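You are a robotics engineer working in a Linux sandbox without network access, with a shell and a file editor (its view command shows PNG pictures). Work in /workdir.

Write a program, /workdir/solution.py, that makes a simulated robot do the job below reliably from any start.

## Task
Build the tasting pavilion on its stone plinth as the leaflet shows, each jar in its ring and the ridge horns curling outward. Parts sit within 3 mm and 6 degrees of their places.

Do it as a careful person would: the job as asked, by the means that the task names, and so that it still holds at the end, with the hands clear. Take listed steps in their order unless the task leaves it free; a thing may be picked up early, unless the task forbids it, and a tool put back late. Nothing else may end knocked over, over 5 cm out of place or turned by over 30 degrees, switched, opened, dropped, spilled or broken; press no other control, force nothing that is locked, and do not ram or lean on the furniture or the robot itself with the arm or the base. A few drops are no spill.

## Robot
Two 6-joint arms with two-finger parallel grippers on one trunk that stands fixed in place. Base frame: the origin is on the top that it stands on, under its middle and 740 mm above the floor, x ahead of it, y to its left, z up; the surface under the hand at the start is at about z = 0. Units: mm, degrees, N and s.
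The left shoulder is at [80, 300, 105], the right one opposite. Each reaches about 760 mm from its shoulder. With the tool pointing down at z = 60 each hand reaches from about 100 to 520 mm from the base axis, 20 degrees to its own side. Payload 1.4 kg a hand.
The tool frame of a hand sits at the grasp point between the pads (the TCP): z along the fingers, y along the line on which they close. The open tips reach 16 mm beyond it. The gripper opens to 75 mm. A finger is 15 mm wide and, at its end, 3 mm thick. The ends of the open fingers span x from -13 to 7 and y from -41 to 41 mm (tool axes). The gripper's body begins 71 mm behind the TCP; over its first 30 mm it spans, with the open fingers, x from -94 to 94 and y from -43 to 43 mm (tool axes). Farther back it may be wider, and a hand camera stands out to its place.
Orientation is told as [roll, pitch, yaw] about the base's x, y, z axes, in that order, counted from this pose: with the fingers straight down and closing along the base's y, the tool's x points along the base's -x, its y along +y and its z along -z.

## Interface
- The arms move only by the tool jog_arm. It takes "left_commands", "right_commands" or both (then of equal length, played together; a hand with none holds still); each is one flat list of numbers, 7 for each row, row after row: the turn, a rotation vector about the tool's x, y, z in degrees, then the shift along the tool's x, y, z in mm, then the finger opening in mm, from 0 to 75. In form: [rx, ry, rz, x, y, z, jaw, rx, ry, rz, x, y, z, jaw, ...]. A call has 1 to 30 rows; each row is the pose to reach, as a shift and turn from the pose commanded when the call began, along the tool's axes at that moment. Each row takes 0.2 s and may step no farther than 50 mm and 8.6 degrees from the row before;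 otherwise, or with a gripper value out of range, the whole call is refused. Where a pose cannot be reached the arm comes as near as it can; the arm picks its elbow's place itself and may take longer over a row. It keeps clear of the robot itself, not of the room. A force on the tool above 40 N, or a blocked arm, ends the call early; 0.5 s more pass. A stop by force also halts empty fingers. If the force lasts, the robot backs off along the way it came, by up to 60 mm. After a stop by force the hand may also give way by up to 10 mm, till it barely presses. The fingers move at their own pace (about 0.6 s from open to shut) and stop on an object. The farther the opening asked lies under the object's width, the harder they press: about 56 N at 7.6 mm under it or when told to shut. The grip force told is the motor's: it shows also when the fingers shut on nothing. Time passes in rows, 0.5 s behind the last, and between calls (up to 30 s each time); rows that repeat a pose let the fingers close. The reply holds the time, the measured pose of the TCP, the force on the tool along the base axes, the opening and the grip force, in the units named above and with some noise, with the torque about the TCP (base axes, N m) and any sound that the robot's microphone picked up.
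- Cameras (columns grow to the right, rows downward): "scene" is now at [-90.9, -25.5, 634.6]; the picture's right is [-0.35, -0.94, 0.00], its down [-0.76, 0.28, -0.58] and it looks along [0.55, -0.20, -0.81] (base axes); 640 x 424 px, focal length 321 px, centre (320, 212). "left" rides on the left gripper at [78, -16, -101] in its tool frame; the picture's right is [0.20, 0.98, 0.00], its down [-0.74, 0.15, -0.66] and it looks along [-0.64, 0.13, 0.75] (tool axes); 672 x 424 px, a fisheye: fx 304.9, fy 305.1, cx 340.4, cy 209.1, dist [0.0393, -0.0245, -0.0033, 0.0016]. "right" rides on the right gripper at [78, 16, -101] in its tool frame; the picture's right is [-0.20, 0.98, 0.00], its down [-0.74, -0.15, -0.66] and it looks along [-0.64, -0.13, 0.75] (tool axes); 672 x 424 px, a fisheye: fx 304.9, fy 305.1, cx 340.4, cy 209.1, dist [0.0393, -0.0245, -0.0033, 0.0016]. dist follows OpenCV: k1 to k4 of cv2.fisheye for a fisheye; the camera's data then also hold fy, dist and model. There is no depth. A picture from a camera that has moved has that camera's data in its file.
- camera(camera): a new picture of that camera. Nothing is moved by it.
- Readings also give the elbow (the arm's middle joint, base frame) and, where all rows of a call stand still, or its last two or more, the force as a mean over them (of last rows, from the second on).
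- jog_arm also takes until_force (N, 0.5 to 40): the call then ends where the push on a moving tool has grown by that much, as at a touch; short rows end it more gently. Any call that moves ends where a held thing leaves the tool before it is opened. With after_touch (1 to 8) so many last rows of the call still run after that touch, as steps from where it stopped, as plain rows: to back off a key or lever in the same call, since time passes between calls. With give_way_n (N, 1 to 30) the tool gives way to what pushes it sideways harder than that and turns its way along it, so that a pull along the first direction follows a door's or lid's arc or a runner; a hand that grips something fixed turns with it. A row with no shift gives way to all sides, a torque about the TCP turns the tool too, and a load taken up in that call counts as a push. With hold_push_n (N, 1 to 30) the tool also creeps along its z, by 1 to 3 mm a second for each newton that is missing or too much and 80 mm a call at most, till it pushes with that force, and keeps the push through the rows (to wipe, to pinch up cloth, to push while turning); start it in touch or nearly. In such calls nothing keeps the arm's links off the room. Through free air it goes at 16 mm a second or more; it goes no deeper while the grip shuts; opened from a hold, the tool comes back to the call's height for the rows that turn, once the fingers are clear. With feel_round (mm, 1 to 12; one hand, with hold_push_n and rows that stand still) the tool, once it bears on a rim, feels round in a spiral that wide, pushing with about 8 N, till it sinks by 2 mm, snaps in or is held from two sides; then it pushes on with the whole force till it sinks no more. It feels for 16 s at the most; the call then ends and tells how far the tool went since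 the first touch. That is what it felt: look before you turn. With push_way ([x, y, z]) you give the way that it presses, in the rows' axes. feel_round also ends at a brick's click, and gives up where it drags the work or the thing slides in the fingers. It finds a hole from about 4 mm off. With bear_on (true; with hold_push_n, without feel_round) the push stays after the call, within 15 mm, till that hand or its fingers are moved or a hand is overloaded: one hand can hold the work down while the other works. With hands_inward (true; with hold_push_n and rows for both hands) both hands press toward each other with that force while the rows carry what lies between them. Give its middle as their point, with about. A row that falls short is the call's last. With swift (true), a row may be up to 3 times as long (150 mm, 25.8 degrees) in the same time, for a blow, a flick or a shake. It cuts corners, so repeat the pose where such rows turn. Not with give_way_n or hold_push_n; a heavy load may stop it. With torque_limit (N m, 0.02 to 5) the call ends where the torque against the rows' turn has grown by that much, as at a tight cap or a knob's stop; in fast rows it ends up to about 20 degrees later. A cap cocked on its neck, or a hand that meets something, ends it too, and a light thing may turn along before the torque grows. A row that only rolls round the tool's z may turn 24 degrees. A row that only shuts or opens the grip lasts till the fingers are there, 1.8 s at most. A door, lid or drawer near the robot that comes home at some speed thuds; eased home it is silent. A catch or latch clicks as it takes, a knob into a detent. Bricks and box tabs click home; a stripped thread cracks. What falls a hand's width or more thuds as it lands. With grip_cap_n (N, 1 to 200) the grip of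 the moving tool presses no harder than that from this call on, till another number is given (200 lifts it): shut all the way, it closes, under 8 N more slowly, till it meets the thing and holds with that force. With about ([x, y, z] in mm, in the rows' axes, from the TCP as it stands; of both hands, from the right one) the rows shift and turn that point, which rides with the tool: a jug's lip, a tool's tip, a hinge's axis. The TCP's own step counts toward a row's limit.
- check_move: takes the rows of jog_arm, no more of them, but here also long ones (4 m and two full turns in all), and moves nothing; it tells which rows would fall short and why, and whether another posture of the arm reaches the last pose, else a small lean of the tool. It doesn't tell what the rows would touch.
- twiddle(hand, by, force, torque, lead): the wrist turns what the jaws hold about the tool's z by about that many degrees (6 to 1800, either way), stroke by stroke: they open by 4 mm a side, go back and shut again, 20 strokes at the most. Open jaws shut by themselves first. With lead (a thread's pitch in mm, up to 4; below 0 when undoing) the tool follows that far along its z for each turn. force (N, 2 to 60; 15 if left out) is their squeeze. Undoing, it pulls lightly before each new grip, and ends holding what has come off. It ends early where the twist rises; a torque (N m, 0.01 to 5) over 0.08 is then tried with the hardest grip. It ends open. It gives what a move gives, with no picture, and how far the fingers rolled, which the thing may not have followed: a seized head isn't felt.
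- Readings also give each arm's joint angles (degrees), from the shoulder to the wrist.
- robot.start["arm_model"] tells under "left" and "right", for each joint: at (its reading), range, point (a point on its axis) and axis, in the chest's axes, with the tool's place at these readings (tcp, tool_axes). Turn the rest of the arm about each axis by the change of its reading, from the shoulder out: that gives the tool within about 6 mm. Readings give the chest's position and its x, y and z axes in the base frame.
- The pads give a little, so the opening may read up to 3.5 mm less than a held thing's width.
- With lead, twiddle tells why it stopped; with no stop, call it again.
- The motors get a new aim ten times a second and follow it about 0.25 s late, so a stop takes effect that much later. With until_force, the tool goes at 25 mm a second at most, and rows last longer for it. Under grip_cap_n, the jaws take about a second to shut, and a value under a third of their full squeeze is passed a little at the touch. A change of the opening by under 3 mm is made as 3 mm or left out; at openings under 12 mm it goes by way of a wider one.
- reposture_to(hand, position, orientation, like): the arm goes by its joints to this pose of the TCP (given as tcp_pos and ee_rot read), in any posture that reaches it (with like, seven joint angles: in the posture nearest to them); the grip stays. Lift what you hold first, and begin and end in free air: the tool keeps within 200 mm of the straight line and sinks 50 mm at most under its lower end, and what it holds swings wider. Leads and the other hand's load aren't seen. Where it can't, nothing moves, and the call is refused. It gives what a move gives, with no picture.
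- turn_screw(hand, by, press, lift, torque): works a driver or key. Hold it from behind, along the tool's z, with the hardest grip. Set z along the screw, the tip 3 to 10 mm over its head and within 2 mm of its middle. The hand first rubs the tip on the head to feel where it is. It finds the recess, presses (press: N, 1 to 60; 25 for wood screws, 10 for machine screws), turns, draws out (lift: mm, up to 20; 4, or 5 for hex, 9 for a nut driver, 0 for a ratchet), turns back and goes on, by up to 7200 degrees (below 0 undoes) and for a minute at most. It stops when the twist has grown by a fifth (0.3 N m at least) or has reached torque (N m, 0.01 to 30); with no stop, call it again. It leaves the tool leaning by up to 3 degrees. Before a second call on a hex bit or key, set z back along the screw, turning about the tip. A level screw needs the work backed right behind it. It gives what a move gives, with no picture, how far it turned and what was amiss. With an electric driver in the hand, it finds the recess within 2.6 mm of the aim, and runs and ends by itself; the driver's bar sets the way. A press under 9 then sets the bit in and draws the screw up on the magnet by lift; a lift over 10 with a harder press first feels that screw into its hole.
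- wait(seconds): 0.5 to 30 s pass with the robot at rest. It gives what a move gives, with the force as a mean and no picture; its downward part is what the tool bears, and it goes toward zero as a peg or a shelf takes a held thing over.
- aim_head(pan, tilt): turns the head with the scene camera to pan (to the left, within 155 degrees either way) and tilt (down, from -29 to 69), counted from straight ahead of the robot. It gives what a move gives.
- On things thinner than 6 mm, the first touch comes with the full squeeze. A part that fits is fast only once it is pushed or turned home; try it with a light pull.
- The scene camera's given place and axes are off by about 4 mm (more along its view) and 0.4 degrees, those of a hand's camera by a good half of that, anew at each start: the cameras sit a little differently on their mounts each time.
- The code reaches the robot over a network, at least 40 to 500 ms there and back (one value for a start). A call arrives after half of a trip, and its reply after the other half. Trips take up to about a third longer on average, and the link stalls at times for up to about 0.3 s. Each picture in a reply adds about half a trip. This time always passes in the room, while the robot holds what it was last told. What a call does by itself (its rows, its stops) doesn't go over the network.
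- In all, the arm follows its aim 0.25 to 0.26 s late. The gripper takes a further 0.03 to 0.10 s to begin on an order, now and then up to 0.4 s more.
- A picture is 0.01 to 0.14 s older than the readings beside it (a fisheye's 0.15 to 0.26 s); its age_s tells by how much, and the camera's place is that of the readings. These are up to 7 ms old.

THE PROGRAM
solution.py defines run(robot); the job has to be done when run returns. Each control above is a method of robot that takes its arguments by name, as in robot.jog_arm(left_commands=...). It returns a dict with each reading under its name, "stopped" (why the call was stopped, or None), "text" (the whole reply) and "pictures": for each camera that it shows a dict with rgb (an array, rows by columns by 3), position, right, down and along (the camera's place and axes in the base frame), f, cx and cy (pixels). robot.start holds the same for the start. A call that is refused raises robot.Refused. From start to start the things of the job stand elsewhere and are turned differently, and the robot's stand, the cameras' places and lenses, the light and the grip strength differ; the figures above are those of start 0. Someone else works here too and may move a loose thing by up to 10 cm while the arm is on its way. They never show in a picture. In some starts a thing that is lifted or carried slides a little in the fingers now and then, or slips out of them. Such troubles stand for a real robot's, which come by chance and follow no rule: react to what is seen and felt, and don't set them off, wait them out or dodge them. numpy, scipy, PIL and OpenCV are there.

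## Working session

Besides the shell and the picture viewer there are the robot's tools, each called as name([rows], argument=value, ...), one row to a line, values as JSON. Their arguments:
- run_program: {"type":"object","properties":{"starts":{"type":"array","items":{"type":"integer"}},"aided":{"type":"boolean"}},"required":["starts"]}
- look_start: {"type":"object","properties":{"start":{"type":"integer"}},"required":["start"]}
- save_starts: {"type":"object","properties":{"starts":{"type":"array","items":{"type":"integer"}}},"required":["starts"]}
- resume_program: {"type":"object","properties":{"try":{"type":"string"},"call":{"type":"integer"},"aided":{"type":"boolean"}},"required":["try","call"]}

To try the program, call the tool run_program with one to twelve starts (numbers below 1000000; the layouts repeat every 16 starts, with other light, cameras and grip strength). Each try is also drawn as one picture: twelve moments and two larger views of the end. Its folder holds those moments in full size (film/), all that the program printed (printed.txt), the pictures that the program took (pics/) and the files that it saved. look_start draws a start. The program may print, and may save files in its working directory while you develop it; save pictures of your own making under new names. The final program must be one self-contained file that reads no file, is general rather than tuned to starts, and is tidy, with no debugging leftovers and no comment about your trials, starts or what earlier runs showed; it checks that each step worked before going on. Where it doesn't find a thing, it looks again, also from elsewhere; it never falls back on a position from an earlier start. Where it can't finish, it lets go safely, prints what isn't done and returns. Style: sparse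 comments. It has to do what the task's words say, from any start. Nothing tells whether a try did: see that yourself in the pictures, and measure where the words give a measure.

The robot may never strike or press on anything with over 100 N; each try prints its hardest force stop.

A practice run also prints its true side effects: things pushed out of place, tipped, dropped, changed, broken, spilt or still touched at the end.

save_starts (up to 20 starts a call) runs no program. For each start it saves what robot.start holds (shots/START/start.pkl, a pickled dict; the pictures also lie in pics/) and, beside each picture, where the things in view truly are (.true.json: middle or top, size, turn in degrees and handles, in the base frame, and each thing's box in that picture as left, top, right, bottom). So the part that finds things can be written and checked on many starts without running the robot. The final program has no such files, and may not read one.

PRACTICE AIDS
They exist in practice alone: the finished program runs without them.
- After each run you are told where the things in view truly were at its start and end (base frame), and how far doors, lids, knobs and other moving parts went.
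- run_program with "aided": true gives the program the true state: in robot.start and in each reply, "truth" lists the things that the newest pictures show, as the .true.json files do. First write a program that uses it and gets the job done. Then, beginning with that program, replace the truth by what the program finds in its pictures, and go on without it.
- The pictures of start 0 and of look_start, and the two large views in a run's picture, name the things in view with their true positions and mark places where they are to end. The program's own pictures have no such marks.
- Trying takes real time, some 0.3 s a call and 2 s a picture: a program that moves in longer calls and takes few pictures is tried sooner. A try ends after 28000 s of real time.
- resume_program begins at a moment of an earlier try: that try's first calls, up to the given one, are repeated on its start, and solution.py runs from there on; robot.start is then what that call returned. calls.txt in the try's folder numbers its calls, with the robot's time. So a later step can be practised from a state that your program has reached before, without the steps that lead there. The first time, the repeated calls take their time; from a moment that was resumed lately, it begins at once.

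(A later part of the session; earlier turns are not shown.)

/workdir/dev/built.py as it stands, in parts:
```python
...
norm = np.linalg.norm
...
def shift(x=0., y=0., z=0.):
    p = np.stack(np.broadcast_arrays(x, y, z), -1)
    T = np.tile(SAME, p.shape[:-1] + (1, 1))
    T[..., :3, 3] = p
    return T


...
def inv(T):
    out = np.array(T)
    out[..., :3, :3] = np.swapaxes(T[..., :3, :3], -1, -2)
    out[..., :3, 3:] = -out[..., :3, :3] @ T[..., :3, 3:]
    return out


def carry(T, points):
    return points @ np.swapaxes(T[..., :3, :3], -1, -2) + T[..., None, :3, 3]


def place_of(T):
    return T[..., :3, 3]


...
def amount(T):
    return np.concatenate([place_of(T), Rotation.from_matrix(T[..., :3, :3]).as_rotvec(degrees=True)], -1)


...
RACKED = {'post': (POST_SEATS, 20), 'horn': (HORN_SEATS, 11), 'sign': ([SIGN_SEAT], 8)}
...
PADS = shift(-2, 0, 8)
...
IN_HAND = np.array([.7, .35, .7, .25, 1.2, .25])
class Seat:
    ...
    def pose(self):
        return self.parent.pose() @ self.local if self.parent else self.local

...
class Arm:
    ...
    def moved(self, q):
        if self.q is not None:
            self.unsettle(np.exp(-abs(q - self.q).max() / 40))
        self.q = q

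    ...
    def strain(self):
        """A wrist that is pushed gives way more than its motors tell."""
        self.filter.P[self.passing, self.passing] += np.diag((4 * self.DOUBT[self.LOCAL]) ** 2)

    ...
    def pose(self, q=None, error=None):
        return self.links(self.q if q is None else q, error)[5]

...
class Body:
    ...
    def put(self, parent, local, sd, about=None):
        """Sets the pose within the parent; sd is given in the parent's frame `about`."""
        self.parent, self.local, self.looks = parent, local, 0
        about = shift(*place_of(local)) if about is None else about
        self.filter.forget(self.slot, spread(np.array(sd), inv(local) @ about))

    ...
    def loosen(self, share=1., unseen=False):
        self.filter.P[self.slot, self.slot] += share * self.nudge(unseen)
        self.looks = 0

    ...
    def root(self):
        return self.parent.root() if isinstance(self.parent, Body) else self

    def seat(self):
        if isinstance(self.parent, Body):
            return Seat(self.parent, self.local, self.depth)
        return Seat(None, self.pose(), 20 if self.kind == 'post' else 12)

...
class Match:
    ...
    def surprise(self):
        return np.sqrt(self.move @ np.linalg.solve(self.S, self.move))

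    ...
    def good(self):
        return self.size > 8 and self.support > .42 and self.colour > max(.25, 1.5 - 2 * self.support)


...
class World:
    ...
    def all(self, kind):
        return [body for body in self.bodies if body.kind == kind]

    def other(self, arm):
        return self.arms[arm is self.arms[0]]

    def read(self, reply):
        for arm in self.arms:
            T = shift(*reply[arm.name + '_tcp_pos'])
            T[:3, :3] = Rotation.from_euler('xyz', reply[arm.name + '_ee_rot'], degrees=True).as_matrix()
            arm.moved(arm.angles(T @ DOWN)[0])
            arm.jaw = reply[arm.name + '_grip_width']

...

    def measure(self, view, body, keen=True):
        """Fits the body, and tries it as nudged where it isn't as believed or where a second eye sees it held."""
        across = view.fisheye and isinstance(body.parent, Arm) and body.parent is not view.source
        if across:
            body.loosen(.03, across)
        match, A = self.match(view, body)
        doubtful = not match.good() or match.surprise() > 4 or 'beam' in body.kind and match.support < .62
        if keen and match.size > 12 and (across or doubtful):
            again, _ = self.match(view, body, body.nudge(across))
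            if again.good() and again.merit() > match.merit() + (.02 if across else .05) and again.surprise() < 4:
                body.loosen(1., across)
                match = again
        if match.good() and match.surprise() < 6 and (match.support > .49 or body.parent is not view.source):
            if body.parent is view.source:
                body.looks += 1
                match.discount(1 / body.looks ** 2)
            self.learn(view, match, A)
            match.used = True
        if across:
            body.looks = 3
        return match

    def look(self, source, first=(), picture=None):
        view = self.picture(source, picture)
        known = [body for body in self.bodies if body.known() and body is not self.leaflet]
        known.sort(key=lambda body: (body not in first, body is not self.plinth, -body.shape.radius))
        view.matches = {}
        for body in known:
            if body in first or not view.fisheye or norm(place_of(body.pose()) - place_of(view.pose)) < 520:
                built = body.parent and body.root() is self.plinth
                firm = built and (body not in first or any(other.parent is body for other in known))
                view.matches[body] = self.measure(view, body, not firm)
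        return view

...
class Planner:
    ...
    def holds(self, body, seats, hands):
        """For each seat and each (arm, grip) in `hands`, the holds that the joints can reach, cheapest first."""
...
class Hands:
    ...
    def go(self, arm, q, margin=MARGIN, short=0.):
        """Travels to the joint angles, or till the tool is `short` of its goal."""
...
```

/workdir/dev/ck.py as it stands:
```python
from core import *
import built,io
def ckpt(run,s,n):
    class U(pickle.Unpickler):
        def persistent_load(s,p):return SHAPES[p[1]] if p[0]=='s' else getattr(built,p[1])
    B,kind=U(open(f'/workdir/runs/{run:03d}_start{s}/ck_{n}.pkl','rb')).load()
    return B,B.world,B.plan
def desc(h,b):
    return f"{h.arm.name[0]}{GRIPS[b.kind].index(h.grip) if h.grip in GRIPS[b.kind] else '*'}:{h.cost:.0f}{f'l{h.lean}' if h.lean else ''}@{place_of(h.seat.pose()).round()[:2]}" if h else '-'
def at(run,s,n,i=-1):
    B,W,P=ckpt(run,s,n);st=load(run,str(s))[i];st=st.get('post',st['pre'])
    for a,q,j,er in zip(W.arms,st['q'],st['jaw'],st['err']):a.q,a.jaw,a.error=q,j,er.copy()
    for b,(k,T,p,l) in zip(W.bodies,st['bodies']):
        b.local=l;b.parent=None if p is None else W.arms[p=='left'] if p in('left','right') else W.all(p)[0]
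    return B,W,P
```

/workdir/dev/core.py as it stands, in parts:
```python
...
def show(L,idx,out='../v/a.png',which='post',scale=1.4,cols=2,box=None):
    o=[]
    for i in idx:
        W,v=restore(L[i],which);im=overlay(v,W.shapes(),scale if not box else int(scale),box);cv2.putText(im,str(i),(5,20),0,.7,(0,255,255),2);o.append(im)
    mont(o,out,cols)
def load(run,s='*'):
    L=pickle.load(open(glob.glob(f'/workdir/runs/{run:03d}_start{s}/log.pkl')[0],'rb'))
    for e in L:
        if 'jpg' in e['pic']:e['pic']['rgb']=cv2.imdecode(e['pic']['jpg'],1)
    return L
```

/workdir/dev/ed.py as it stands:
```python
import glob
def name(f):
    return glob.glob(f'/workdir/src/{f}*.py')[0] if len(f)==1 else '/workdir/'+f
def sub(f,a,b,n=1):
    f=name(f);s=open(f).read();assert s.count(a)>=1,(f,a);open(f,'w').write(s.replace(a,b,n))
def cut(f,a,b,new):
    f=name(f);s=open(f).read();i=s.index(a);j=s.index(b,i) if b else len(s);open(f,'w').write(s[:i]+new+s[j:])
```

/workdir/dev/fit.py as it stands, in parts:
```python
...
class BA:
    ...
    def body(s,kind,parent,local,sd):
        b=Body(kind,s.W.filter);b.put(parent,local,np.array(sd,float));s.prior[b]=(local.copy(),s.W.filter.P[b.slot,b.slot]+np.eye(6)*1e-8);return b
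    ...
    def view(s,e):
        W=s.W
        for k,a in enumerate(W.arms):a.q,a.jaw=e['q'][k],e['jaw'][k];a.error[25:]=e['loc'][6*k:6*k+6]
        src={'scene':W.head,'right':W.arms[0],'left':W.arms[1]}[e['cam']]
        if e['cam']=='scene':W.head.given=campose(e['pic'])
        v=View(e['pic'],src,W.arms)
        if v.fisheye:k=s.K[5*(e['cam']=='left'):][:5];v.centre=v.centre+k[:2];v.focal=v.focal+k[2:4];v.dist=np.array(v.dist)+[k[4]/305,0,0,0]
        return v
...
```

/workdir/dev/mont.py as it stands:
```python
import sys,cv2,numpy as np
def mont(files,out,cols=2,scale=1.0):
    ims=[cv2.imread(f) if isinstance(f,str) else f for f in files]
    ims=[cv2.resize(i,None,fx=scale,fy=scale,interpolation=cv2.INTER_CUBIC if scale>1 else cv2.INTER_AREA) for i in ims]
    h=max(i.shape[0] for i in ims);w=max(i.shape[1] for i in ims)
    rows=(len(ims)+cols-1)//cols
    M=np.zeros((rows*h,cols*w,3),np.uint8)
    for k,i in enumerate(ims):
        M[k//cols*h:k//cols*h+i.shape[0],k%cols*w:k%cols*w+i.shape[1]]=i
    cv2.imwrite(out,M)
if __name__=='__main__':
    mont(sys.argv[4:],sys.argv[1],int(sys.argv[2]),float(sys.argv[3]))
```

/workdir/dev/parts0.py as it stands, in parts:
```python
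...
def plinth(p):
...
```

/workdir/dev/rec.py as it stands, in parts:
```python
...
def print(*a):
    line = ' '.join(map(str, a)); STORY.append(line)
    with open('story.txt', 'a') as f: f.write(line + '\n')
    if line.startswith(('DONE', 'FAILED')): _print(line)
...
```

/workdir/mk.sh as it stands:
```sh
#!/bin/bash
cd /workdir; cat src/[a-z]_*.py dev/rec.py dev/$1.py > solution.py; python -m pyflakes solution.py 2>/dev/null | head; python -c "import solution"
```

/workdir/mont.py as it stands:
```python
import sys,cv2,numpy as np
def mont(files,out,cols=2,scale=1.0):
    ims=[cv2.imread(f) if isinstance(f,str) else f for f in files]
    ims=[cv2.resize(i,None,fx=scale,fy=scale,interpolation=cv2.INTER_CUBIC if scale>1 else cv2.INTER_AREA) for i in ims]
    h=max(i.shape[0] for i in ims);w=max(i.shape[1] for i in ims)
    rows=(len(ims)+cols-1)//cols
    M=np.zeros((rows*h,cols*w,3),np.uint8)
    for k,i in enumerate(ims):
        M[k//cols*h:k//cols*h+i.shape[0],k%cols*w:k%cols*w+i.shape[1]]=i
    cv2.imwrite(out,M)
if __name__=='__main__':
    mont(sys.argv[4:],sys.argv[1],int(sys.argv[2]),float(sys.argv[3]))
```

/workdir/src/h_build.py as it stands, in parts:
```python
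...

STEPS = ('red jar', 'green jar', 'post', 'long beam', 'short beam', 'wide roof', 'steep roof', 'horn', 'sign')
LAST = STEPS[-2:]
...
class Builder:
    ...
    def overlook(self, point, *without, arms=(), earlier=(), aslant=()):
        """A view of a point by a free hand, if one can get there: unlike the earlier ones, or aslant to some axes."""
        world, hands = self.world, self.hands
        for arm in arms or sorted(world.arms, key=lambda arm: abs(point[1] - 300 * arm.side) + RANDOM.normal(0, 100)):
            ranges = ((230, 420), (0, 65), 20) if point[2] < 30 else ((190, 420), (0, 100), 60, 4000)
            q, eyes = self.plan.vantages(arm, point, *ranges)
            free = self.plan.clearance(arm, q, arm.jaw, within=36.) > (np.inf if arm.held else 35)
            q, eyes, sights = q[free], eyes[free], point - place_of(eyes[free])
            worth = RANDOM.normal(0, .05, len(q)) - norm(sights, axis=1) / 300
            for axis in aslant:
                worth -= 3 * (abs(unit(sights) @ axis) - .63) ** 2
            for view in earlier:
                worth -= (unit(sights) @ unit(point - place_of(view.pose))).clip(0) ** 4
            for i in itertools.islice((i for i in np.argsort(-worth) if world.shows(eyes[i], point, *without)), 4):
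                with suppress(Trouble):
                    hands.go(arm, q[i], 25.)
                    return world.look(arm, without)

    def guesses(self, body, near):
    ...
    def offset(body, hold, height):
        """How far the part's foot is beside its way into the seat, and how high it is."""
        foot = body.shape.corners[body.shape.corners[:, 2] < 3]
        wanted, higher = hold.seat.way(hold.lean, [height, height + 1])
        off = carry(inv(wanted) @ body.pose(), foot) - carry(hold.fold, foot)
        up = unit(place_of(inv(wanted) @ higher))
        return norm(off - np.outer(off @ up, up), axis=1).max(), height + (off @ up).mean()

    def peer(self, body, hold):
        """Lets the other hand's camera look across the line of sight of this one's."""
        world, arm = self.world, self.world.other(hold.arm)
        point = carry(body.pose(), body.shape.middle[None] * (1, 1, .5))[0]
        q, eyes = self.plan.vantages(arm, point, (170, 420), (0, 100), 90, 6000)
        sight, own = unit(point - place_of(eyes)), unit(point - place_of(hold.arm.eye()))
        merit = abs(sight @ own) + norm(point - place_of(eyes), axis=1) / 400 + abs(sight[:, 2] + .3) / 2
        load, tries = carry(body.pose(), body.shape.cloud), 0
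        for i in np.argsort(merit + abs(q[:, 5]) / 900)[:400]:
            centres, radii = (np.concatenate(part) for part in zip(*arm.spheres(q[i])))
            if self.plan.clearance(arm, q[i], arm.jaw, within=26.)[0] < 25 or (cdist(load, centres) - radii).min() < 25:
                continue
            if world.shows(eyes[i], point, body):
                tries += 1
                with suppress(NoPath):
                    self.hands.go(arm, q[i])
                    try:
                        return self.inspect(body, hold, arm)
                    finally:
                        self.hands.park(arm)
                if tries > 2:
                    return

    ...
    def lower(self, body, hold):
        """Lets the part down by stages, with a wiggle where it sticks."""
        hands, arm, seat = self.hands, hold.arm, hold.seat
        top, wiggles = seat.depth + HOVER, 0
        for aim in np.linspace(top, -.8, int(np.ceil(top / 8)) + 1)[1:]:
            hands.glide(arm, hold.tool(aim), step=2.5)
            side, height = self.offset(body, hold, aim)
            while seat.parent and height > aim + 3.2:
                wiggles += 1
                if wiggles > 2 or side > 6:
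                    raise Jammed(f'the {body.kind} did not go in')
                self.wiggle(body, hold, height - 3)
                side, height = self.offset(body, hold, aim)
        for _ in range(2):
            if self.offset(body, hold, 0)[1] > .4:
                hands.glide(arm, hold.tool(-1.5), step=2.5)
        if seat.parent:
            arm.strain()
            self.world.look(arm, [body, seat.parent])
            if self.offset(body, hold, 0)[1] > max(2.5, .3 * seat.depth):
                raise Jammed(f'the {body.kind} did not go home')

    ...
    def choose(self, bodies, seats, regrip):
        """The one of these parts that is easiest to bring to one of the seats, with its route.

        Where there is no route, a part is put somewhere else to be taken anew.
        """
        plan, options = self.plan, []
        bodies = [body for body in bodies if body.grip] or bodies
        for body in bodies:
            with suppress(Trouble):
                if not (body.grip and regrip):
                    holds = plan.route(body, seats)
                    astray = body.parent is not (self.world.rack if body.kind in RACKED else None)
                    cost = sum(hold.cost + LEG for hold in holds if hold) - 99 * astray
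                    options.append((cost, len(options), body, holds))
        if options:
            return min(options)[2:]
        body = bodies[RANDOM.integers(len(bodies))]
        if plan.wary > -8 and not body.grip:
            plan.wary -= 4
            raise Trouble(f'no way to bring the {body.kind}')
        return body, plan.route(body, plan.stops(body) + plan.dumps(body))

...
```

```bash
cd /workdir/dev && cat > b1.py <<'P'
from ck import *
L=load(int(sys.argv[1]),sys.argv[2]);kind=sys.argv[3]
for j in range(int(sys.argv[4]),int(sys.argv[5])):
    o=[]
    for w in 'pre','post':
        B=L[j][w]['bodies'];h=[b for b in B if b[0]==kind and b[2] in('left','right')]
        if h:o.append((inv(B[0][1])@h[0][1],h[0][3]))
    if len(o)==2:
        D=o[1][0]@inv(o[0][0]);c=shift(*place_of(o[0][0]))
        print(j,L[j]['cam'][0],'rel',amount(inv(c)@D@c).round(1),'inhand',amount(inv(o[0][1])@o[1][1]).round(1),'plinth',amount(L[j]['post']['bodies'][0][1]).round(1),'q',L[j]['post']['q'][L[j]['cam']=='left'].round())
print(L[j]['post']['err'][0][:25].round(1));print(L[j]['post']['err'][1][:25].round(1))
P
python b1.py 30 103 "long beam" 100 131; python -c "
from ck import *
L=load(30,'103');show(L,[104,105,110,123],scale=1.2)"
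```

```text
100 r rel [-0.3  0.4  0.8  0.2 -0.2 -0.1] inhand [ 0.1 -0.1  1.   0.2 -0.3 -0.1] plinth [ 306.4 -297.2    0.    -0.     0.     0.1] q [ 45.  35.  78.  60.  79. -47.]
101 r rel [-0.1  1.2  0.3  0.1  0.2  0.1] inhand [-0.  -0.1  0.3 -0.2 -0.1 -0.1] plinth [ 306.4 -297.3    0.    -0.     0.     0.1] q [ 3.  9. 75. 81. 94. 69.]
102 r rel [-0.3  0.4  0.1 -0.   0.   0.1] inhand [-0.  0.  0. -0.  0.  0.] plinth [ 306.4 -297.3    0.    -0.     0.     0.1] q [-4.  2. 86. 83. 97. 88.]
103 s rel [-0.2 -0.2 -0.5 -0.2  0.   0. ] inhand [ 0.1  0.2 -0.4  0.2 -0.1  0. ] plinth [ 306.3 -297.3    0.    -0.     0.     0.1] q [-4.  2. 88. 82. 97. 88.]
104 r rel [-0.  -0.2  0.1 -0.   0.  -0. ] inhand [-0. -0. -0. -0.  0.  0.] plinth [ 306.3 -297.3    0.    -0.     0.     0.1] q [-4.  2. 87. 82. 97. 88.]
105 l rel [-4.8 -0.4  0.6  0.2 -0.2  0. ] inhand [-0.1 -2.6  0.6 -0.2  0.2  0. ] plinth [ 311.1 -294.1    0.    -0.     0.     0.1] q [-81.  20.  90. -16.  58. -28.]
106 r rel [4.9 0.9 0.7 0.3 0.  0.1] inhand [-0.1  2.1  0.4 -0.3 -0.1  0. ] plinth [ 306.6 -296.8    0.    -0.     0.     0.2] q [-4.  5. 81. 87. 97. 88.]
107 r rel [-0.2 -0.4  0.1 -0.   0.1 -0.1] inhand [ 0. -0.  0. -0. -0. -0.] plinth [ 306.7 -296.6    0.    -0.     0.     0.3] q [-4.  3. 86. 84. 97. 88.]
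108 s rel [-0.2 -0.3 -0.8 -0.3  0.1  0. ] inhand [ 0.1  0.3 -0.7  0.3 -0.1  0. ] plinth [ 306.  -296.9    0.    -0.     0.     0.2] q [-4.  2. 88. 81. 97. 88.]
109 r rel [ 0.  -0.1  0.  -0.   0.  -0. ] inhand [ 0.  0. -0.  0.  0.  0.] plinth [ 305.9 -296.9    0.    -0.     0.     0.2] q [-4.  2. 88. 81. 97. 88.]
110 l rel [-0.   1.7 -0.   0.2  0.3  0. ] inhand [ 0.  -1.6 -0.  -0.2 -0.2 -0. ] plinth [ 305.9 -296.8    0.    -0.     0.     0.2] q [-76.  28.  82. -14.  64. -17.]
111 r rel [ 0.1 -0.4  0.1  0.  -0.   0. ] inhand [-0.   0.7  0.   0.  -0.  -0. ] plinth [ 305.9 -296.8    0.    -0.     0.     0.3] q [-4.  7. 90. 81. 97. 88.]
118 r rel [-0.7  0.1  1.4 -0.9 -0.5 -0.3] inhand [-0.2 -0.4  1.5 -0.9 -0.5 -0.3] plinth [ 305.8 -296.8    0.    -0.     0.     0.3] q [ 40.  47.  57.  68.  79. -48.]
119 r rel [-0.4  0.3 -0.2  0.   0.   0.4] inhand [ 0. -0. -0.  0. -0.  0.] plinth [ 305.8 -296.8    0.    -0.     0.     0.2] q [ -5. -13.  91.  81.  95.  62.]
120 r rel [-0.1  0.  -0.  -0.1  0.1  0. ] inhand [ 0. -0. -0.  0. -0.  0.] plinth [ 305.8 -296.8    0.    -0.     0.     0.2] q [-12. -18. 104.  84.  97.  80.]
121 s rel [-0.2 -0.1 -0.7 -0.4  0.   0.1] inhand [ 0.1  0.1 -0.6  0.3 -0.   0.1] plinth [ 305.8 -296.8    0.    -0.     0.     0.2] q [-12. -18. 104.  84.  97.  80.]
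122 r rel [-0.1 -0.1  0.  -0.1  0.  -0.1] inhand [-0.  -0.1  0.   0.   0.   0. ] plinth [ 305.8 -296.8    0.    -0.     0.     0.2] q [-12. -18. 104.  84.  97.  80.]
123 l rel [-4.2  1.3 -2.7 -0.5  0.1  0.4] inhand [-0.1 -2.1 -2.7  0.5 -0.1 -0. ] plinth [ 310.3 -296.2    0.    -0.     0.    -0.2] q [-90.  24. 110. -44.  48.   1.]
124 r rel [ 4.2  1.5  3.9  0.6  0.3 -0.3] inhand [-0.1 -0.8  5.  -0.7 -0.2  0. ] plinth [ 305.7 -296.6    0.    -0.     0.     0.2] q [-13. -14. 100.  88.  97.  79.]
125 r rel [-0.2 -0.   0.6 -0.1  0.1 -0. ] inhand [-0.  -0.2  0.   0.1 -0.1 -0. ] plinth [ 305.7 -296.5    0.    -0.     0.     0.2] q [-13. -17. 103.  85.  96.  79.]
126 s rel [-0.2 -1.9 -1.1  0.1  0.1  0.1] inhand [ 0.1  1.9 -1.  -0.2 -0.1  0. ] plinth [ 305.5 -296.6    0.    -0.     0.     0.2] q [-13. -19. 106.  83.  96.  78.]
127 r rel [-0.   0.1  0.1  0.   0.   0. ] inhand [ 0.   0.1 -0.1  0.  -0.  -0. ] plinth [ 305.5 -296.6    0.    -0.     0.     0.2] q [-13. -19. 106.  83.  96.  78.]
128 l rel [ 0.2 -1.1 -1.9 -0.6  0.  -0. ] inhand [-0.   1.  -1.8  0.6 -0.  -0. ] plinth [ 305.6 -296.6    0.    -0.     0.     0.2] q [-80.  22. 127. -75.  85.  13.]
129 r rel [ 0.1  0.1  0.1 -0.  -0.   0.1] inhand [ 0. -0.  0. -0. -0.  0.] plinth [ 305.6 -296.6    0.    -0.     0.     0.2] q [-12. -14. 109.  81.  97.  80.]
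[ 0.9 -0.3  0.1  1.5  2.8 -1.3  0.   0.   0.2  6.2  5.8 -2.8  0.  -0.4 -0.4  0.1 -0.2 -0.3 -1.  -0.6  1.5 -0.8  0.1 -0.  -0. ]
[-0.4 -0.6  0.3  5.7  0.5 -4.2  0.   0.   0.7 24.5  9.6 -8.7 -0.4 -0.4  0.   0.5 -1.7  0.1  0.   2.5 -1.8 -3.   0.2  0.2 -0.2]
```

View /workdir/v/a.png

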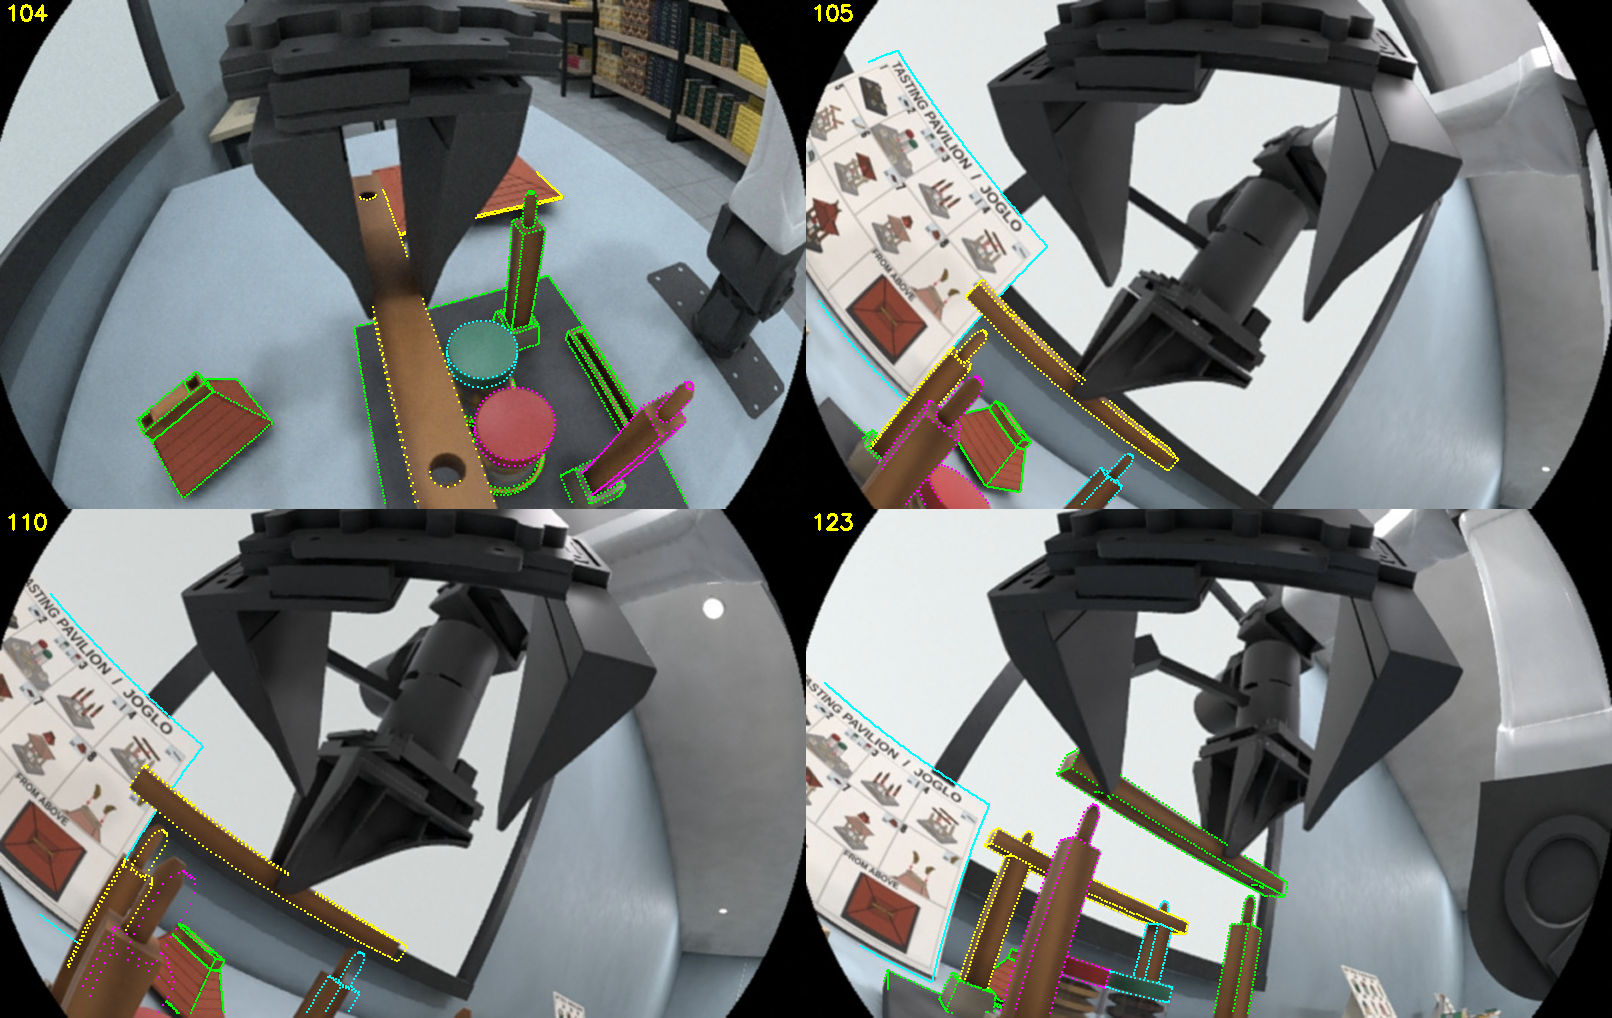

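```bash
cd /workdir/dev && cat > b2.py <<'P'
from ck import *
import re
for d in sorted(glob.glob('/workdir/runs/02[2-7]_*')+glob.glob('/workdir/runs/030_*')):
    try:L=pickle.load(open(d+'/log.pkl','rb'))
    except Exception:continue
    S={int(l.split()[1]):l for l in open(d+'/story.txt') if l.startswith('    look')};o=[]
    for j,e in enumerate(L):
        if 'post' not in e or j<20 or e['pre']['bodies'][0][1] is None or e['post']['bodies'][0][1] is None:continue
        m=amount(inv(e['pre']['bodies'][0][1])@e['post']['bodies'][0][1])
        if norm(m[:2])>1.2:
            held=[b for b in e['pre']['bodies'] if b[2] in('left','right')]
            o.append('%d%s%s:%.1f/%s'%(j,e['cam'][0],'H' if held and e['cam'] not in('scene',held[0][2]) else '',norm(m[:2]),(re.findall(r'plin!?\((\d+)',S[j])+['?'])[0]))
    print(d[14:],' '.join(o))
P
python b2.py; sed -n '/^class Match/,/^CELL/p' ../src/d_vision.py
```

```text
022_start23 225l:3.7/189 227s:2.0/27
022_start25 
022_start26 218l:2.2/? 233l:3.2/278 235s:1.9/17 246r:6.4/? 247r:5.6/?
022_start28 73lH:2.0/581 74r:2.0/245 127l:1.2/96
022_start29 
022_start83 216l:2.4/? 220s:1.5/? 221l:1.3/? 252l:3.2/397 253s:2.3/59
023_start23 55l:2.0/422 57l:2.1/330
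024_start23 59l:3.1/61 61s:2.1/28
025_start30 243l:2.3/299 245s:2.2/14
025_start32 224l:2.3/194 226s:2.0/22
025_start33 
025_start37 172r:2.0/? 243l:1.8/562
025_start38 23l:2.3/? 25l:2.1/? 127r:2.3/? 129r:2.3/? 225l:2.7/? 229s:1.4/? 258r:4.3/506 259s:4.4/?
025_start99 264l:1.8/472
026_start39 23r:2.4/407 208lH:1.9/331 218l:3.6/85 220s:2.7/28
026_start40 
026_start42 240l:2.4/291 242s:1.5/22
026_start44 40lH:4.2/649 41r:4.2/620
026_start45 206r:6.2/? 207r:6.5/? 227l:3.4/198 229s:2.6/26
026_start47 267l:2.3/269 269s:1.7/28
027_start50 91l:1.8/539 209l:2.4/? 214l:1.6/?
027_start55 27lH:1.7/610 28r:1.2/871 92lH:3.7/513 93r:3.2/670 118lH:2.7/232 119r:1.8/370 226l:3.5/112 228s:2.6/29
027_start57 251l:2.5/358 253s:1.2/7
027_start61 248l:3.1/167 250s:2.0/29 257r:3.1/? 258s:2.5/?
027_start84 
027_start91 248l:2.6/227 252s:1.9/11
030_start103 27lH:3.2/602 28r:2.3/928 66lH:1.4/406 92lH:1.6/323 105lH:5.7/25 106r:5.2/349 123lH:4.6/58 124r:4.6/339 233l:4.1/401 234s:2.4/27
class Match:
    """Fits a shape, believed at the pose T with covariance S, to the edges in a view."""

    def __init__(self, view, shape, T, S, blockers):
        self.view, self.shape, self.T, self.S, self.blockers = weakref.proxy(view), shape, T, S, blockers
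        self.move, self.information = np.zeros(6), np.zeros((6, 6))
        self.support, self.colour, self.used = 0., 0., False
        self.refresh()

    def pose(self):
        return self.T @ motion(self.move)

    def refresh(self):
        self.edges, self.rim, skin = self.view.visible(self.shape, self.pose(), self.blockers)
        self.skin = skin[np.isin(self.shape.colour[skin], list(COLOURS))]
        self.size = self.outline()[3].sum() if len(self.edges) else 0.

    def outline(self):
        """Pixels, slopes, outward normals and weights (one per four pixels) of the visible edges."""
        shape, i, T = self.shape, self.edges, self.pose()
        u, slopes = self.view.slopes(T, shape.edge[i])
        along, outward = (np.einsum('ijk,ik->ij', slopes[..., :3], v[i])
                          for v in (shape.along, shape.left + shape.right))
        normal = unit(along[:, ::-1] * [1, -1])
        normal *= np.where((normal * outward).sum(1) < 0, -1, 1)[:, None]
        return u, slopes, normal, np.minimum(norm(along, axis=1) / 4, 1)

    def search(self):
        """Tries many poses where the belief is too vague to follow the nearest edges."""
        view, root, tries = self.view, np.linalg.cholesky(self.S), np.zeros((1, 6))
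        _, slopes, _, _ = self.outline()
        vague = np.sqrt(((slopes @ root) ** 2).sum((1, 2)).mean())
        scale, rounds = 1.3, 0
        while vague * scale > 1.2 and rounds < 6 and self.size > 5:
            u, slopes, normal, weight = self.outline()
            some = RANDOM.choice(len(u), 160, p=weight / weight.sum())
            tries = np.repeat(tries, 1500 // len(tries), 0)
            tries[1:] += RANDOM.normal(0, scale, (len(tries) - 1, 6))
            moves = tries @ root.T - self.move

            def lookup(u, slopes):
                at = np.rint(u + (moves @ slopes.reshape(-1, 6).T).reshape(len(moves), -1, 2)).astype(int)
                return at[..., 1].clip(0, view.rgb.shape[0] - 1), at[..., 0].clip(0, view.rgb.shape[1] - 1)

            blur = 3 if vague * scale > 10 else 1.5 if vague * scale > 3 else .7
            direction = np.rint(np.arctan2(normal[some, 1], normal[some, 0]) * 8 / np.pi).astype(int) % 8
            score = view.edge_maps(blur)[(direction, *lookup(u[some], slopes[some]))].mean(1) * (1 + blur / 3)
            skin = self.skin[:80]
            for name in set(self.shape.colour[skin]):
                points = self.shape.skin[skin[self.shape.colour[skin] == name]]
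                score += view.colour_map(name)[lookup(*view.slopes(self.pose(), points))].sum(1) / len(skin) * .5
            tries = tries[np.argsort((tries ** 2).sum(1) / 2 - 60 * score)[:25]]
            self.move, scale, rounds = root @ tries[0], scale * .5, rounds + 1
            if rounds % 2 == 0:
                self.refresh()

    def refine(self):
        prior = block_diag(np.linalg.inv(self.S), 1 / .3 ** 2)
        swell = 0.
        for k, sigma in enumerate((2.2, 1.6, 1.2, 1, .8, .8)):
            if k in (0, 3) and self.move.any():
                self.refresh()
            if self.size < 5:
                return
            u, slopes, normal, weight = self.outline()
            offset, sure = self.view.edge_offsets(u + normal * (swell * self.rim)[:, None], normal, sigma)
            J = np.c_[np.einsum('ij,ijk->ik', normal, slopes), self.rim]
            w = weight * sure / (.5 * sigma) ** 2 / (1 + self.size / 50)
            H = J.T @ (J * w[:, None])
            step = np.linalg.solve(H + prior, J.T @ (w * offset) - prior @ np.r_[self.move, swell])
            self.move, swell = self.move + step[:6], swell + step[6]
        self.information = H[:6, :6] - np.outer(H[6, :6], H[6, :6]) / (H[6, 6] + prior[6, 6])
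        weight = weight * np.where(self.rim, 1, .3)
        self.support = (weight * sure).sum() / weight.sum()
        names, points = self.shape.colour[self.skin], self.shape.skin[self.skin]
        u, seen = self.view.project(carry(self.pose(), points)), np.zeros(len(names))
        for name in set(names):
            seen[names == name] = sample(self.view.colour_map(name), u[names == name])
        facing = (unit(place_of(inv(self.pose()) @ self.view.pose) - points) * self.shape.facing[self.skin]).sum(1)
        self.colour = np.average(seen, weights=facing ** 2) if len(names) > 3 else 1.

    def fit(self):
        if self.size > 5:
            self.search()
            self.refine()
        return self

    def surprise(self):
        return np.sqrt(self.move @ np.linalg.solve(self.S, self.move))

    def discount(self, share):
        """Counts the picture for only a share of its weight."""
        prior = np.linalg.inv(self.S)
        pull = (prior + self.information) @ self.move
        self.information = share * self.information
        self.move = np.linalg.solve(prior + self.information, share * pull)

    def merit(self):
        return self.support + self.colour / 4 - self.surprise() ** 2 / 200

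    def good(self):
        return self.size > 8 and self.support > .42 and self.colour > max(.25, 1.5 - 2 * self.support)


CELL = 3.
```

```bash
cd /workdir/dev && cat > b3.py <<'P'
from ck import *
import re,os
def rel(W,b):return inv(W.plinth.pose())@b.pose()
for a in sys.argv[1:]:
    run,s=a.split(':');run=int(run);d=f'/workdir/runs/{run:03d}_start{s}'
    L=load(run,s);S={int(l.split()[1]):l for l in open(d+'/story.txt') if l.startswith('    look')};o=[]
    cks=sorted(int(f[3:-4]) for f in os.listdir(d) if f.startswith('ck_'))
    for j,e in enumerate(L):
        held=[k for k,b in enumerate(e['pre']['bodies']) if b[2] in('left','right')]
        if not held or e['cam'] in('scene',e['pre']['bodies'][held[0]][2]) or 'plin' not in S.get(j,'') or L[j-2]['cam']!='scene':continue
        B,W,P=at(run,s,max(c for c in cks if c<=e['n']),j-4);b=W.bodies[held[0]]
        b.put(b.parent,b.local,IN_HAND*.6,PADS);b.looks=1
        par=W.all('wide roof')[0] if b.kind=='steep roof' else W.all('steep roof')[0] if b.kind=='horn' else W.plinth
        for i in range(j-3,j+1):
            for arm,q,jw in zip(W.arms,L[i]['pre']['q'],L[i]['pre']['jaw']):arm.moved(q);arm.jaw=jw
            src={'scene':W.head,'right':W.arms[0],'left':W.arms[1]}[L[i]['cam']]
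            if i==j:
                T0=inv(par.pose())@b.pose()
                if os.environ.get('STRAIN'):src.strain()
            v=W.look(src,[b,par,W.plinth],L[i]['pic'])
        T1=inv(par.pose())@b.pose();foot=b.shape.corners[b.shape.corners[:,2]<3].mean(0)[None]
        dd=(carry(T1,foot)-carry(T0,foot))[0]
        bad=sum(1 for x,m in v.matches.items() if m.size>20 and not m.used and (x is b or x.root() is W.plinth))
        o.append('%s%d(%.1f,%.1f)%s'%(b.kind[:2],j,dd[0],dd[1],'!'*bad))
    print(a,' '.join(o).replace('0.','.'))
P
time python b3.py 30:103 27:55 26:44 26:39 27:57
```

```text
30:103 re27(-.5,-3.3) gr40(-.1,.1) po53(-1.2,-.0) po66(-1.4,.7) po79(-.6,-.0) po92(-1.6,-.0) lo105(.0,2.4)!!! lo110(-.1,1.8)!!! lo123(-4.1,1.4) lo128(.3,-2.3) sh141(.2,.0) sh154(.1,.0) wi167(.2,-.3) st180(-.5,.0) ho193(.2,-.3) ho219(-.3,1.3)
27:55 re27(.4,1.6) gr40(-1.4,-.4) po53(-1.4,-.0) po66(-1.1,-.0) po79(-1.0,2.0) po92(-.8,-.5) lo105(.0,-.6) lo118(.1,.4) lo123(.2,-.9) sh136(.7,-.0) sh149(.3,-.0) wi162(.4,-.3) st175(-.8,.1) ho188(-.1,.3) ho213(1.3,.8)
26:44 re27(-.2,-.2) gr40(-1.2,-3.5) gr45(-.6,-1.0) po58(-2.0,.0) po71(-1.2,-.0) po84(-1.1,.0) po97(.0,.9) lo110(.0,.4) lo123(.0,.3) sh136(-.7,.0) sh157(.3,.0) wi170(-.5,.2) st183(-.4,.1) ho208(.1,.1) ho234(.8,.2)
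26:39 re27(-.2,.1) po52(-1.1,-.0) po65(-1.1,.0) po78(.0,1.7) po91(-1.5,.2) lo104(.1,-.4) lo117(.1,-.9) sh130(.4,-.0) sh143(.4,-.0) wi156(-.0,-.5) st169(-.2,-.0) ho182(.4,-.4) ho208(.7,1.7)
27:57 re31(.6,.2) gr44(-.8,-1.5) po57(-1.6,.0) po70(-1.2,.0) po95(-1.6,.0) lo108(.1,.1) lo121(.0,.7) sh134(.1,-.0) sh147(-.1,-.0) wi174(-.1,-.1) st187(.3,-.1) ho200(-3.5,-2.0) ho225(.8,.3)
real	1m54.512s
user	3m6.969s
sys	0m1.827s
```

```bash
cd /workdir/dev && python - <<'P'
from ed import *
sub('e',"""        across = view.fisheye and isinstance(body.parent, Arm) and body.parent is not view.source
        if across:
            body.loosen(.03, across)
        match, A = self.match(view, body)
""","""        across = self.across(view, body)
        if across:
            body.loosen(.03, across)
        match, A = self.match(view, body)
        if body is self.plinth and view.fisheye:
            keen = False  # The hand is more likely to be off than the stone.
            if match.size > 12 and (not match.good() or match.surprise() > 3):
                view.source.strain()
                match, A = self.match(view, body)
""")
sub('e',"""    def measure(self""","""    def across(self, view, body):
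        \"\"\"Whether one hand sees what the other holds.\"\"\"
        return view.fisheye and body.parent is self.other(view.source)

    def measure(self""")
sub('e',"""known.sort(key=lambda body: (body not in first, body is not self.plinth, -body.shape.radius))""",
"""known.sort(key=lambda b: (self.across(view, b), b not in first, b is not self.plinth, -b.shape.radius))""")
sub('c','''"""A wrist that is pushed gives way more than its motors tell."""''','''"""A wrist that is pushed, or is in an odd posture, lies farther off than its motors tell."""''')
P
time STRAIN=1 python b3.py 30:103 27:55 26:44 26:39 27:57
```

```text
30:103 re27(2.2,-.6) gr40(-.2,.2) po53(-1.2,-.1) po66(-1.4,-.0) po79(-.5,.0) po92(-1.5,-.0) lo105(.0,-.4) lo110(.1,-.5) lo123(.1,.2) lo128(.4,-2.8) sh141(.3,-.0) sh154(-.1,.0) wi167(.1,-.3) st180(-.5,.0) ho193(-.2,-1.0) ho219(-.2,1.2)
27:55 re27(.5,-.2) gr40(-1.4,-.4) po53(-1.4,-.0) po66(-1.1,-.0) po79(.0,1.0) po92(-.7,-.0) lo105(.1,-.5) lo118(.1,-.2) lo123(.2,-1.0) sh136(.7,-.0) sh149(.0,-.0) wi162(.5,-.3) st175(-.8,.1) ho188(.0,.1) ho213(1.1,.8)
26:44 re27(-.2,-.1) gr40(.8,.2) gr45(-.6,-1.0) po58(-2.0,.0) po71(-1.1,-.0) po84(-1.1,.0) po97(.0,.9) lo110(.0,.4) lo123(.0,.3) sh136(-.6,.0) sh157(.2,.0) wi170(-.6,.2) st183(-.5,.1) ho208(.1,.0) ho234(.8,.3)
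26:39 re27(-.3,.0) po52(-1.1,-.0) po65(-1.0,.0) po78(.0,1.6) po91(-1.5,-.0) lo104(.1,-.5) lo117(.1,-.9) sh130(.5,-.0) sh143(.3,-.0) wi156(-.1,-.4) st169(-.2,.0) ho182(.5,-.4) ho208(.8,.1)
27:57 re31(.7,.2) gr44(-.8,-1.5) po57(-1.5,.0) po70(-1.2,.0) po95(-1.6,.0) lo108(.1,.0) lo121(.0,.7) sh134(.2,-.0) sh147(-.1,-.0) wi174(-.0,-.1) st187(.2,-.1) ho200(-3.5,-2.0) ho225(.9,.3)
real	1m53.707s
user	3m11.155s
sys	0m1.636s
```

```bash
cd /workdir && P=runs/029_start103/pics && python mont.py v/a.png 3 .75 $P/394_right.png $P/397_right.png $P/403_right.png $P/433_left.png $P/458_left.png $P/533_left.png; sed -n 376,398p runs/029_start103/calls.txt | tr '\n' ';'
```

```text
376 876.1 s camera;377 879.0 s jog_arm;378 879.2 s camera;379 882.3 s jog_arm;380 885.8 s jog_arm;381 887.6 s jog_arm;382 890.4 s jog_arm;383 890.7 s camera;384 897.0 s jog_arm;385 898.4 s jog_arm;386 898.6 s camera;387 901.0 s jog_arm;388 901.3 s camera;389 903.3 s jog_arm;390 903.5 s camera;391 904.3 s camera;392 911.1 s jog_arm;393 916.2 s jog_arm;394 916.4 s camera;395 923.1 s jog_arm;396 928.7 s jog_arm;397 930.9 s jog_arm;398 933.4 s jog_arm;
```

View /workdir/v/a.png

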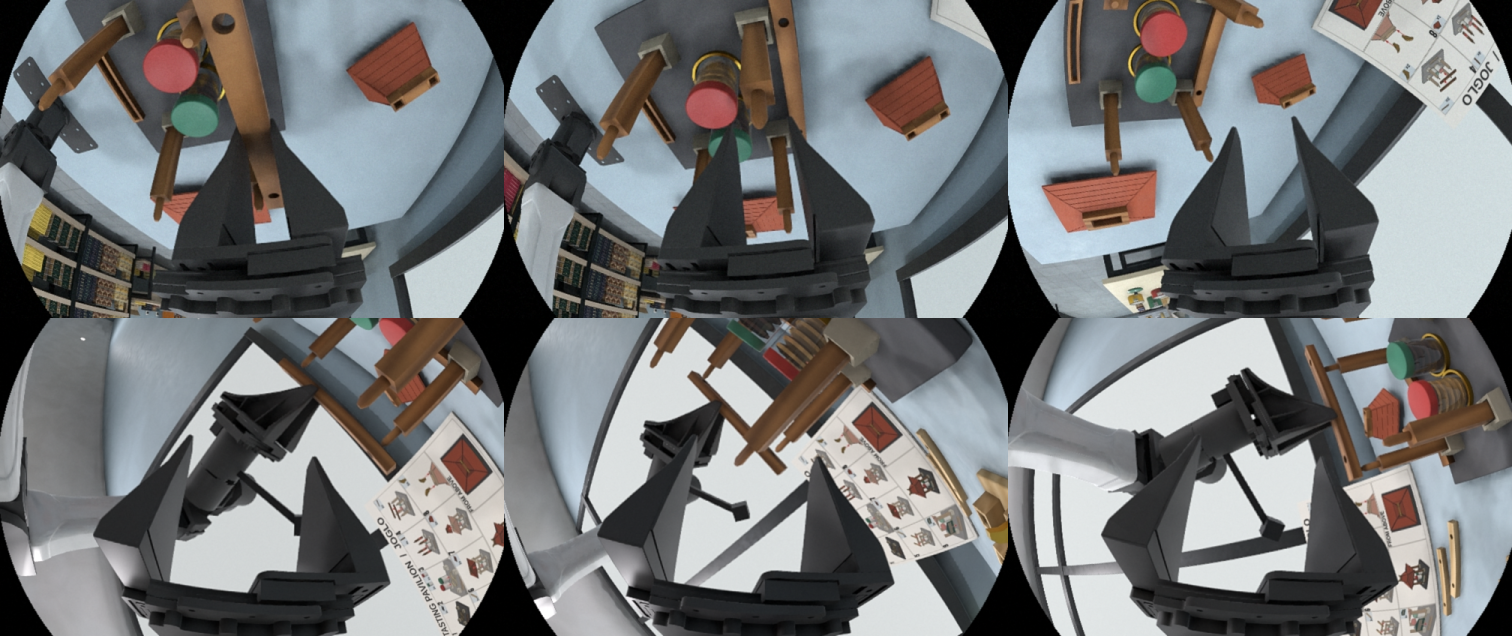

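```bash
cd /workdir && python - <<'P'
import glob,re,collections,numpy as np
D=collections.defaultdict(list)
for d in sorted(glob.glob('runs/02[2-7]_*')+glob.glob('runs/030_*')):
    try:L=open(d+'/story.txt').read().split('\n')
    except:continue
    for i,l in enumerate(L):
        if l.startswith('== '):kind=' '.join(l.split()[1:-3])
        if l.startswith('  release') and L[i-3].startswith('    look'):
            D[kind].append((float(re.findall(r'-?\d+\.\d*',l)[0]),d[5:]))
for k,v in D.items():print(k,len(v),np.median([a for a,_ in v]),sorted(v)[-4:])
P
```

```text
red jar 25 0.67 [(1.04, '027_start55'), (1.13, '025_start33'), (1.43, '026_start42'), (3.11, '030_start103')]
green jar 25 0.75 [(1.09, '025_start32'), (1.23, '026_start47'), (1.28, '027_start57'), (1.42, '022_start25')]
post 100 0.39 [(0.75, '022_start83'), (0.8, '026_start44'), (0.81, '022_start28'), (0.96, '030_start103')]
long beam 50 0.895 [(1.99, '022_start26'), (2.27, '025_start37'), (2.72, '022_start83'), (3.06, '022_start28')]
short beam 50 0.81 [(1.48, '026_start45'), (1.5, '027_start55'), (1.64, '026_start42'), (1.67, '025_start38')]
wide roof 25 1.27 [(1.92, '022_start83'), (2.04, '025_start32'), (2.21, '026_start47'), (2.35, '025_start99')]
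steep roof 25 0.55 [(0.72, '022_start23'), (0.73, '025_start32'), (0.95, '025_start99'), (1.19, '022_start28')]
horn 96 0.52 [(2.89, '024_start23'), (3.51, '023_start23'), (3.74, '024_start23'), (4.15, '024_start23')]
sign 27 1.13 [(1.43, '023_start23'), (1.47, '027_start84'), (1.69, '022_start83'), (2.19, '022_start25')]
```

```bash
cd /workdir/dev && python - <<'P'
from ed import *
sub('h',"""            if self.offset(body, hold, 0)[1] > max(2.5, .3 * seat.depth):
""","""            side, height = self.offset(body, hold, 0)
            if side > 6 or height > max(2.5, .3 * seat.depth):
""")
sub('h',"""                    hands.go(arm, q[i], 25.)
""","""                    hands.go(arm, q[i], 25.)
                    arm.strain()
""")
sub('h',"""                    self.hands.go(arm, q[i])
""","""                    self.hands.go(arm, q[i])
                    arm.strain()
""")
sub('h',"""                    astray = body.parent is not (self.world.rack if body.kind in RACKED else None)
""","""                    home = self.world.rack if body.kind in RACKED else None
                    astray = body.parent is not home or body in self.searches
""")
sub('h',"""        Where there is no route, a part is put somewhere else to be taken anew.""","""        A part that has gone astray comes first. Where there is no route, a part is put elsewhere to be taken anew.""")
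P
cd .. && awk 'length>120' src/*.py; ./mk.sh full; grep -n "searches" src/*.py
```

```text
src/h_build.py:27:        self.placed, self.missing, self.searches = {}, {}, Counter()
src/h_build.py:117:        self.searches[body] += 1
src/h_build.py:128:        stood = seat and not seat.parent and seat.local[2, 2] > .99 and self.searches[body] % 3
src/h_build.py:389:                    astray = body.parent is not home or body in self.searches
```

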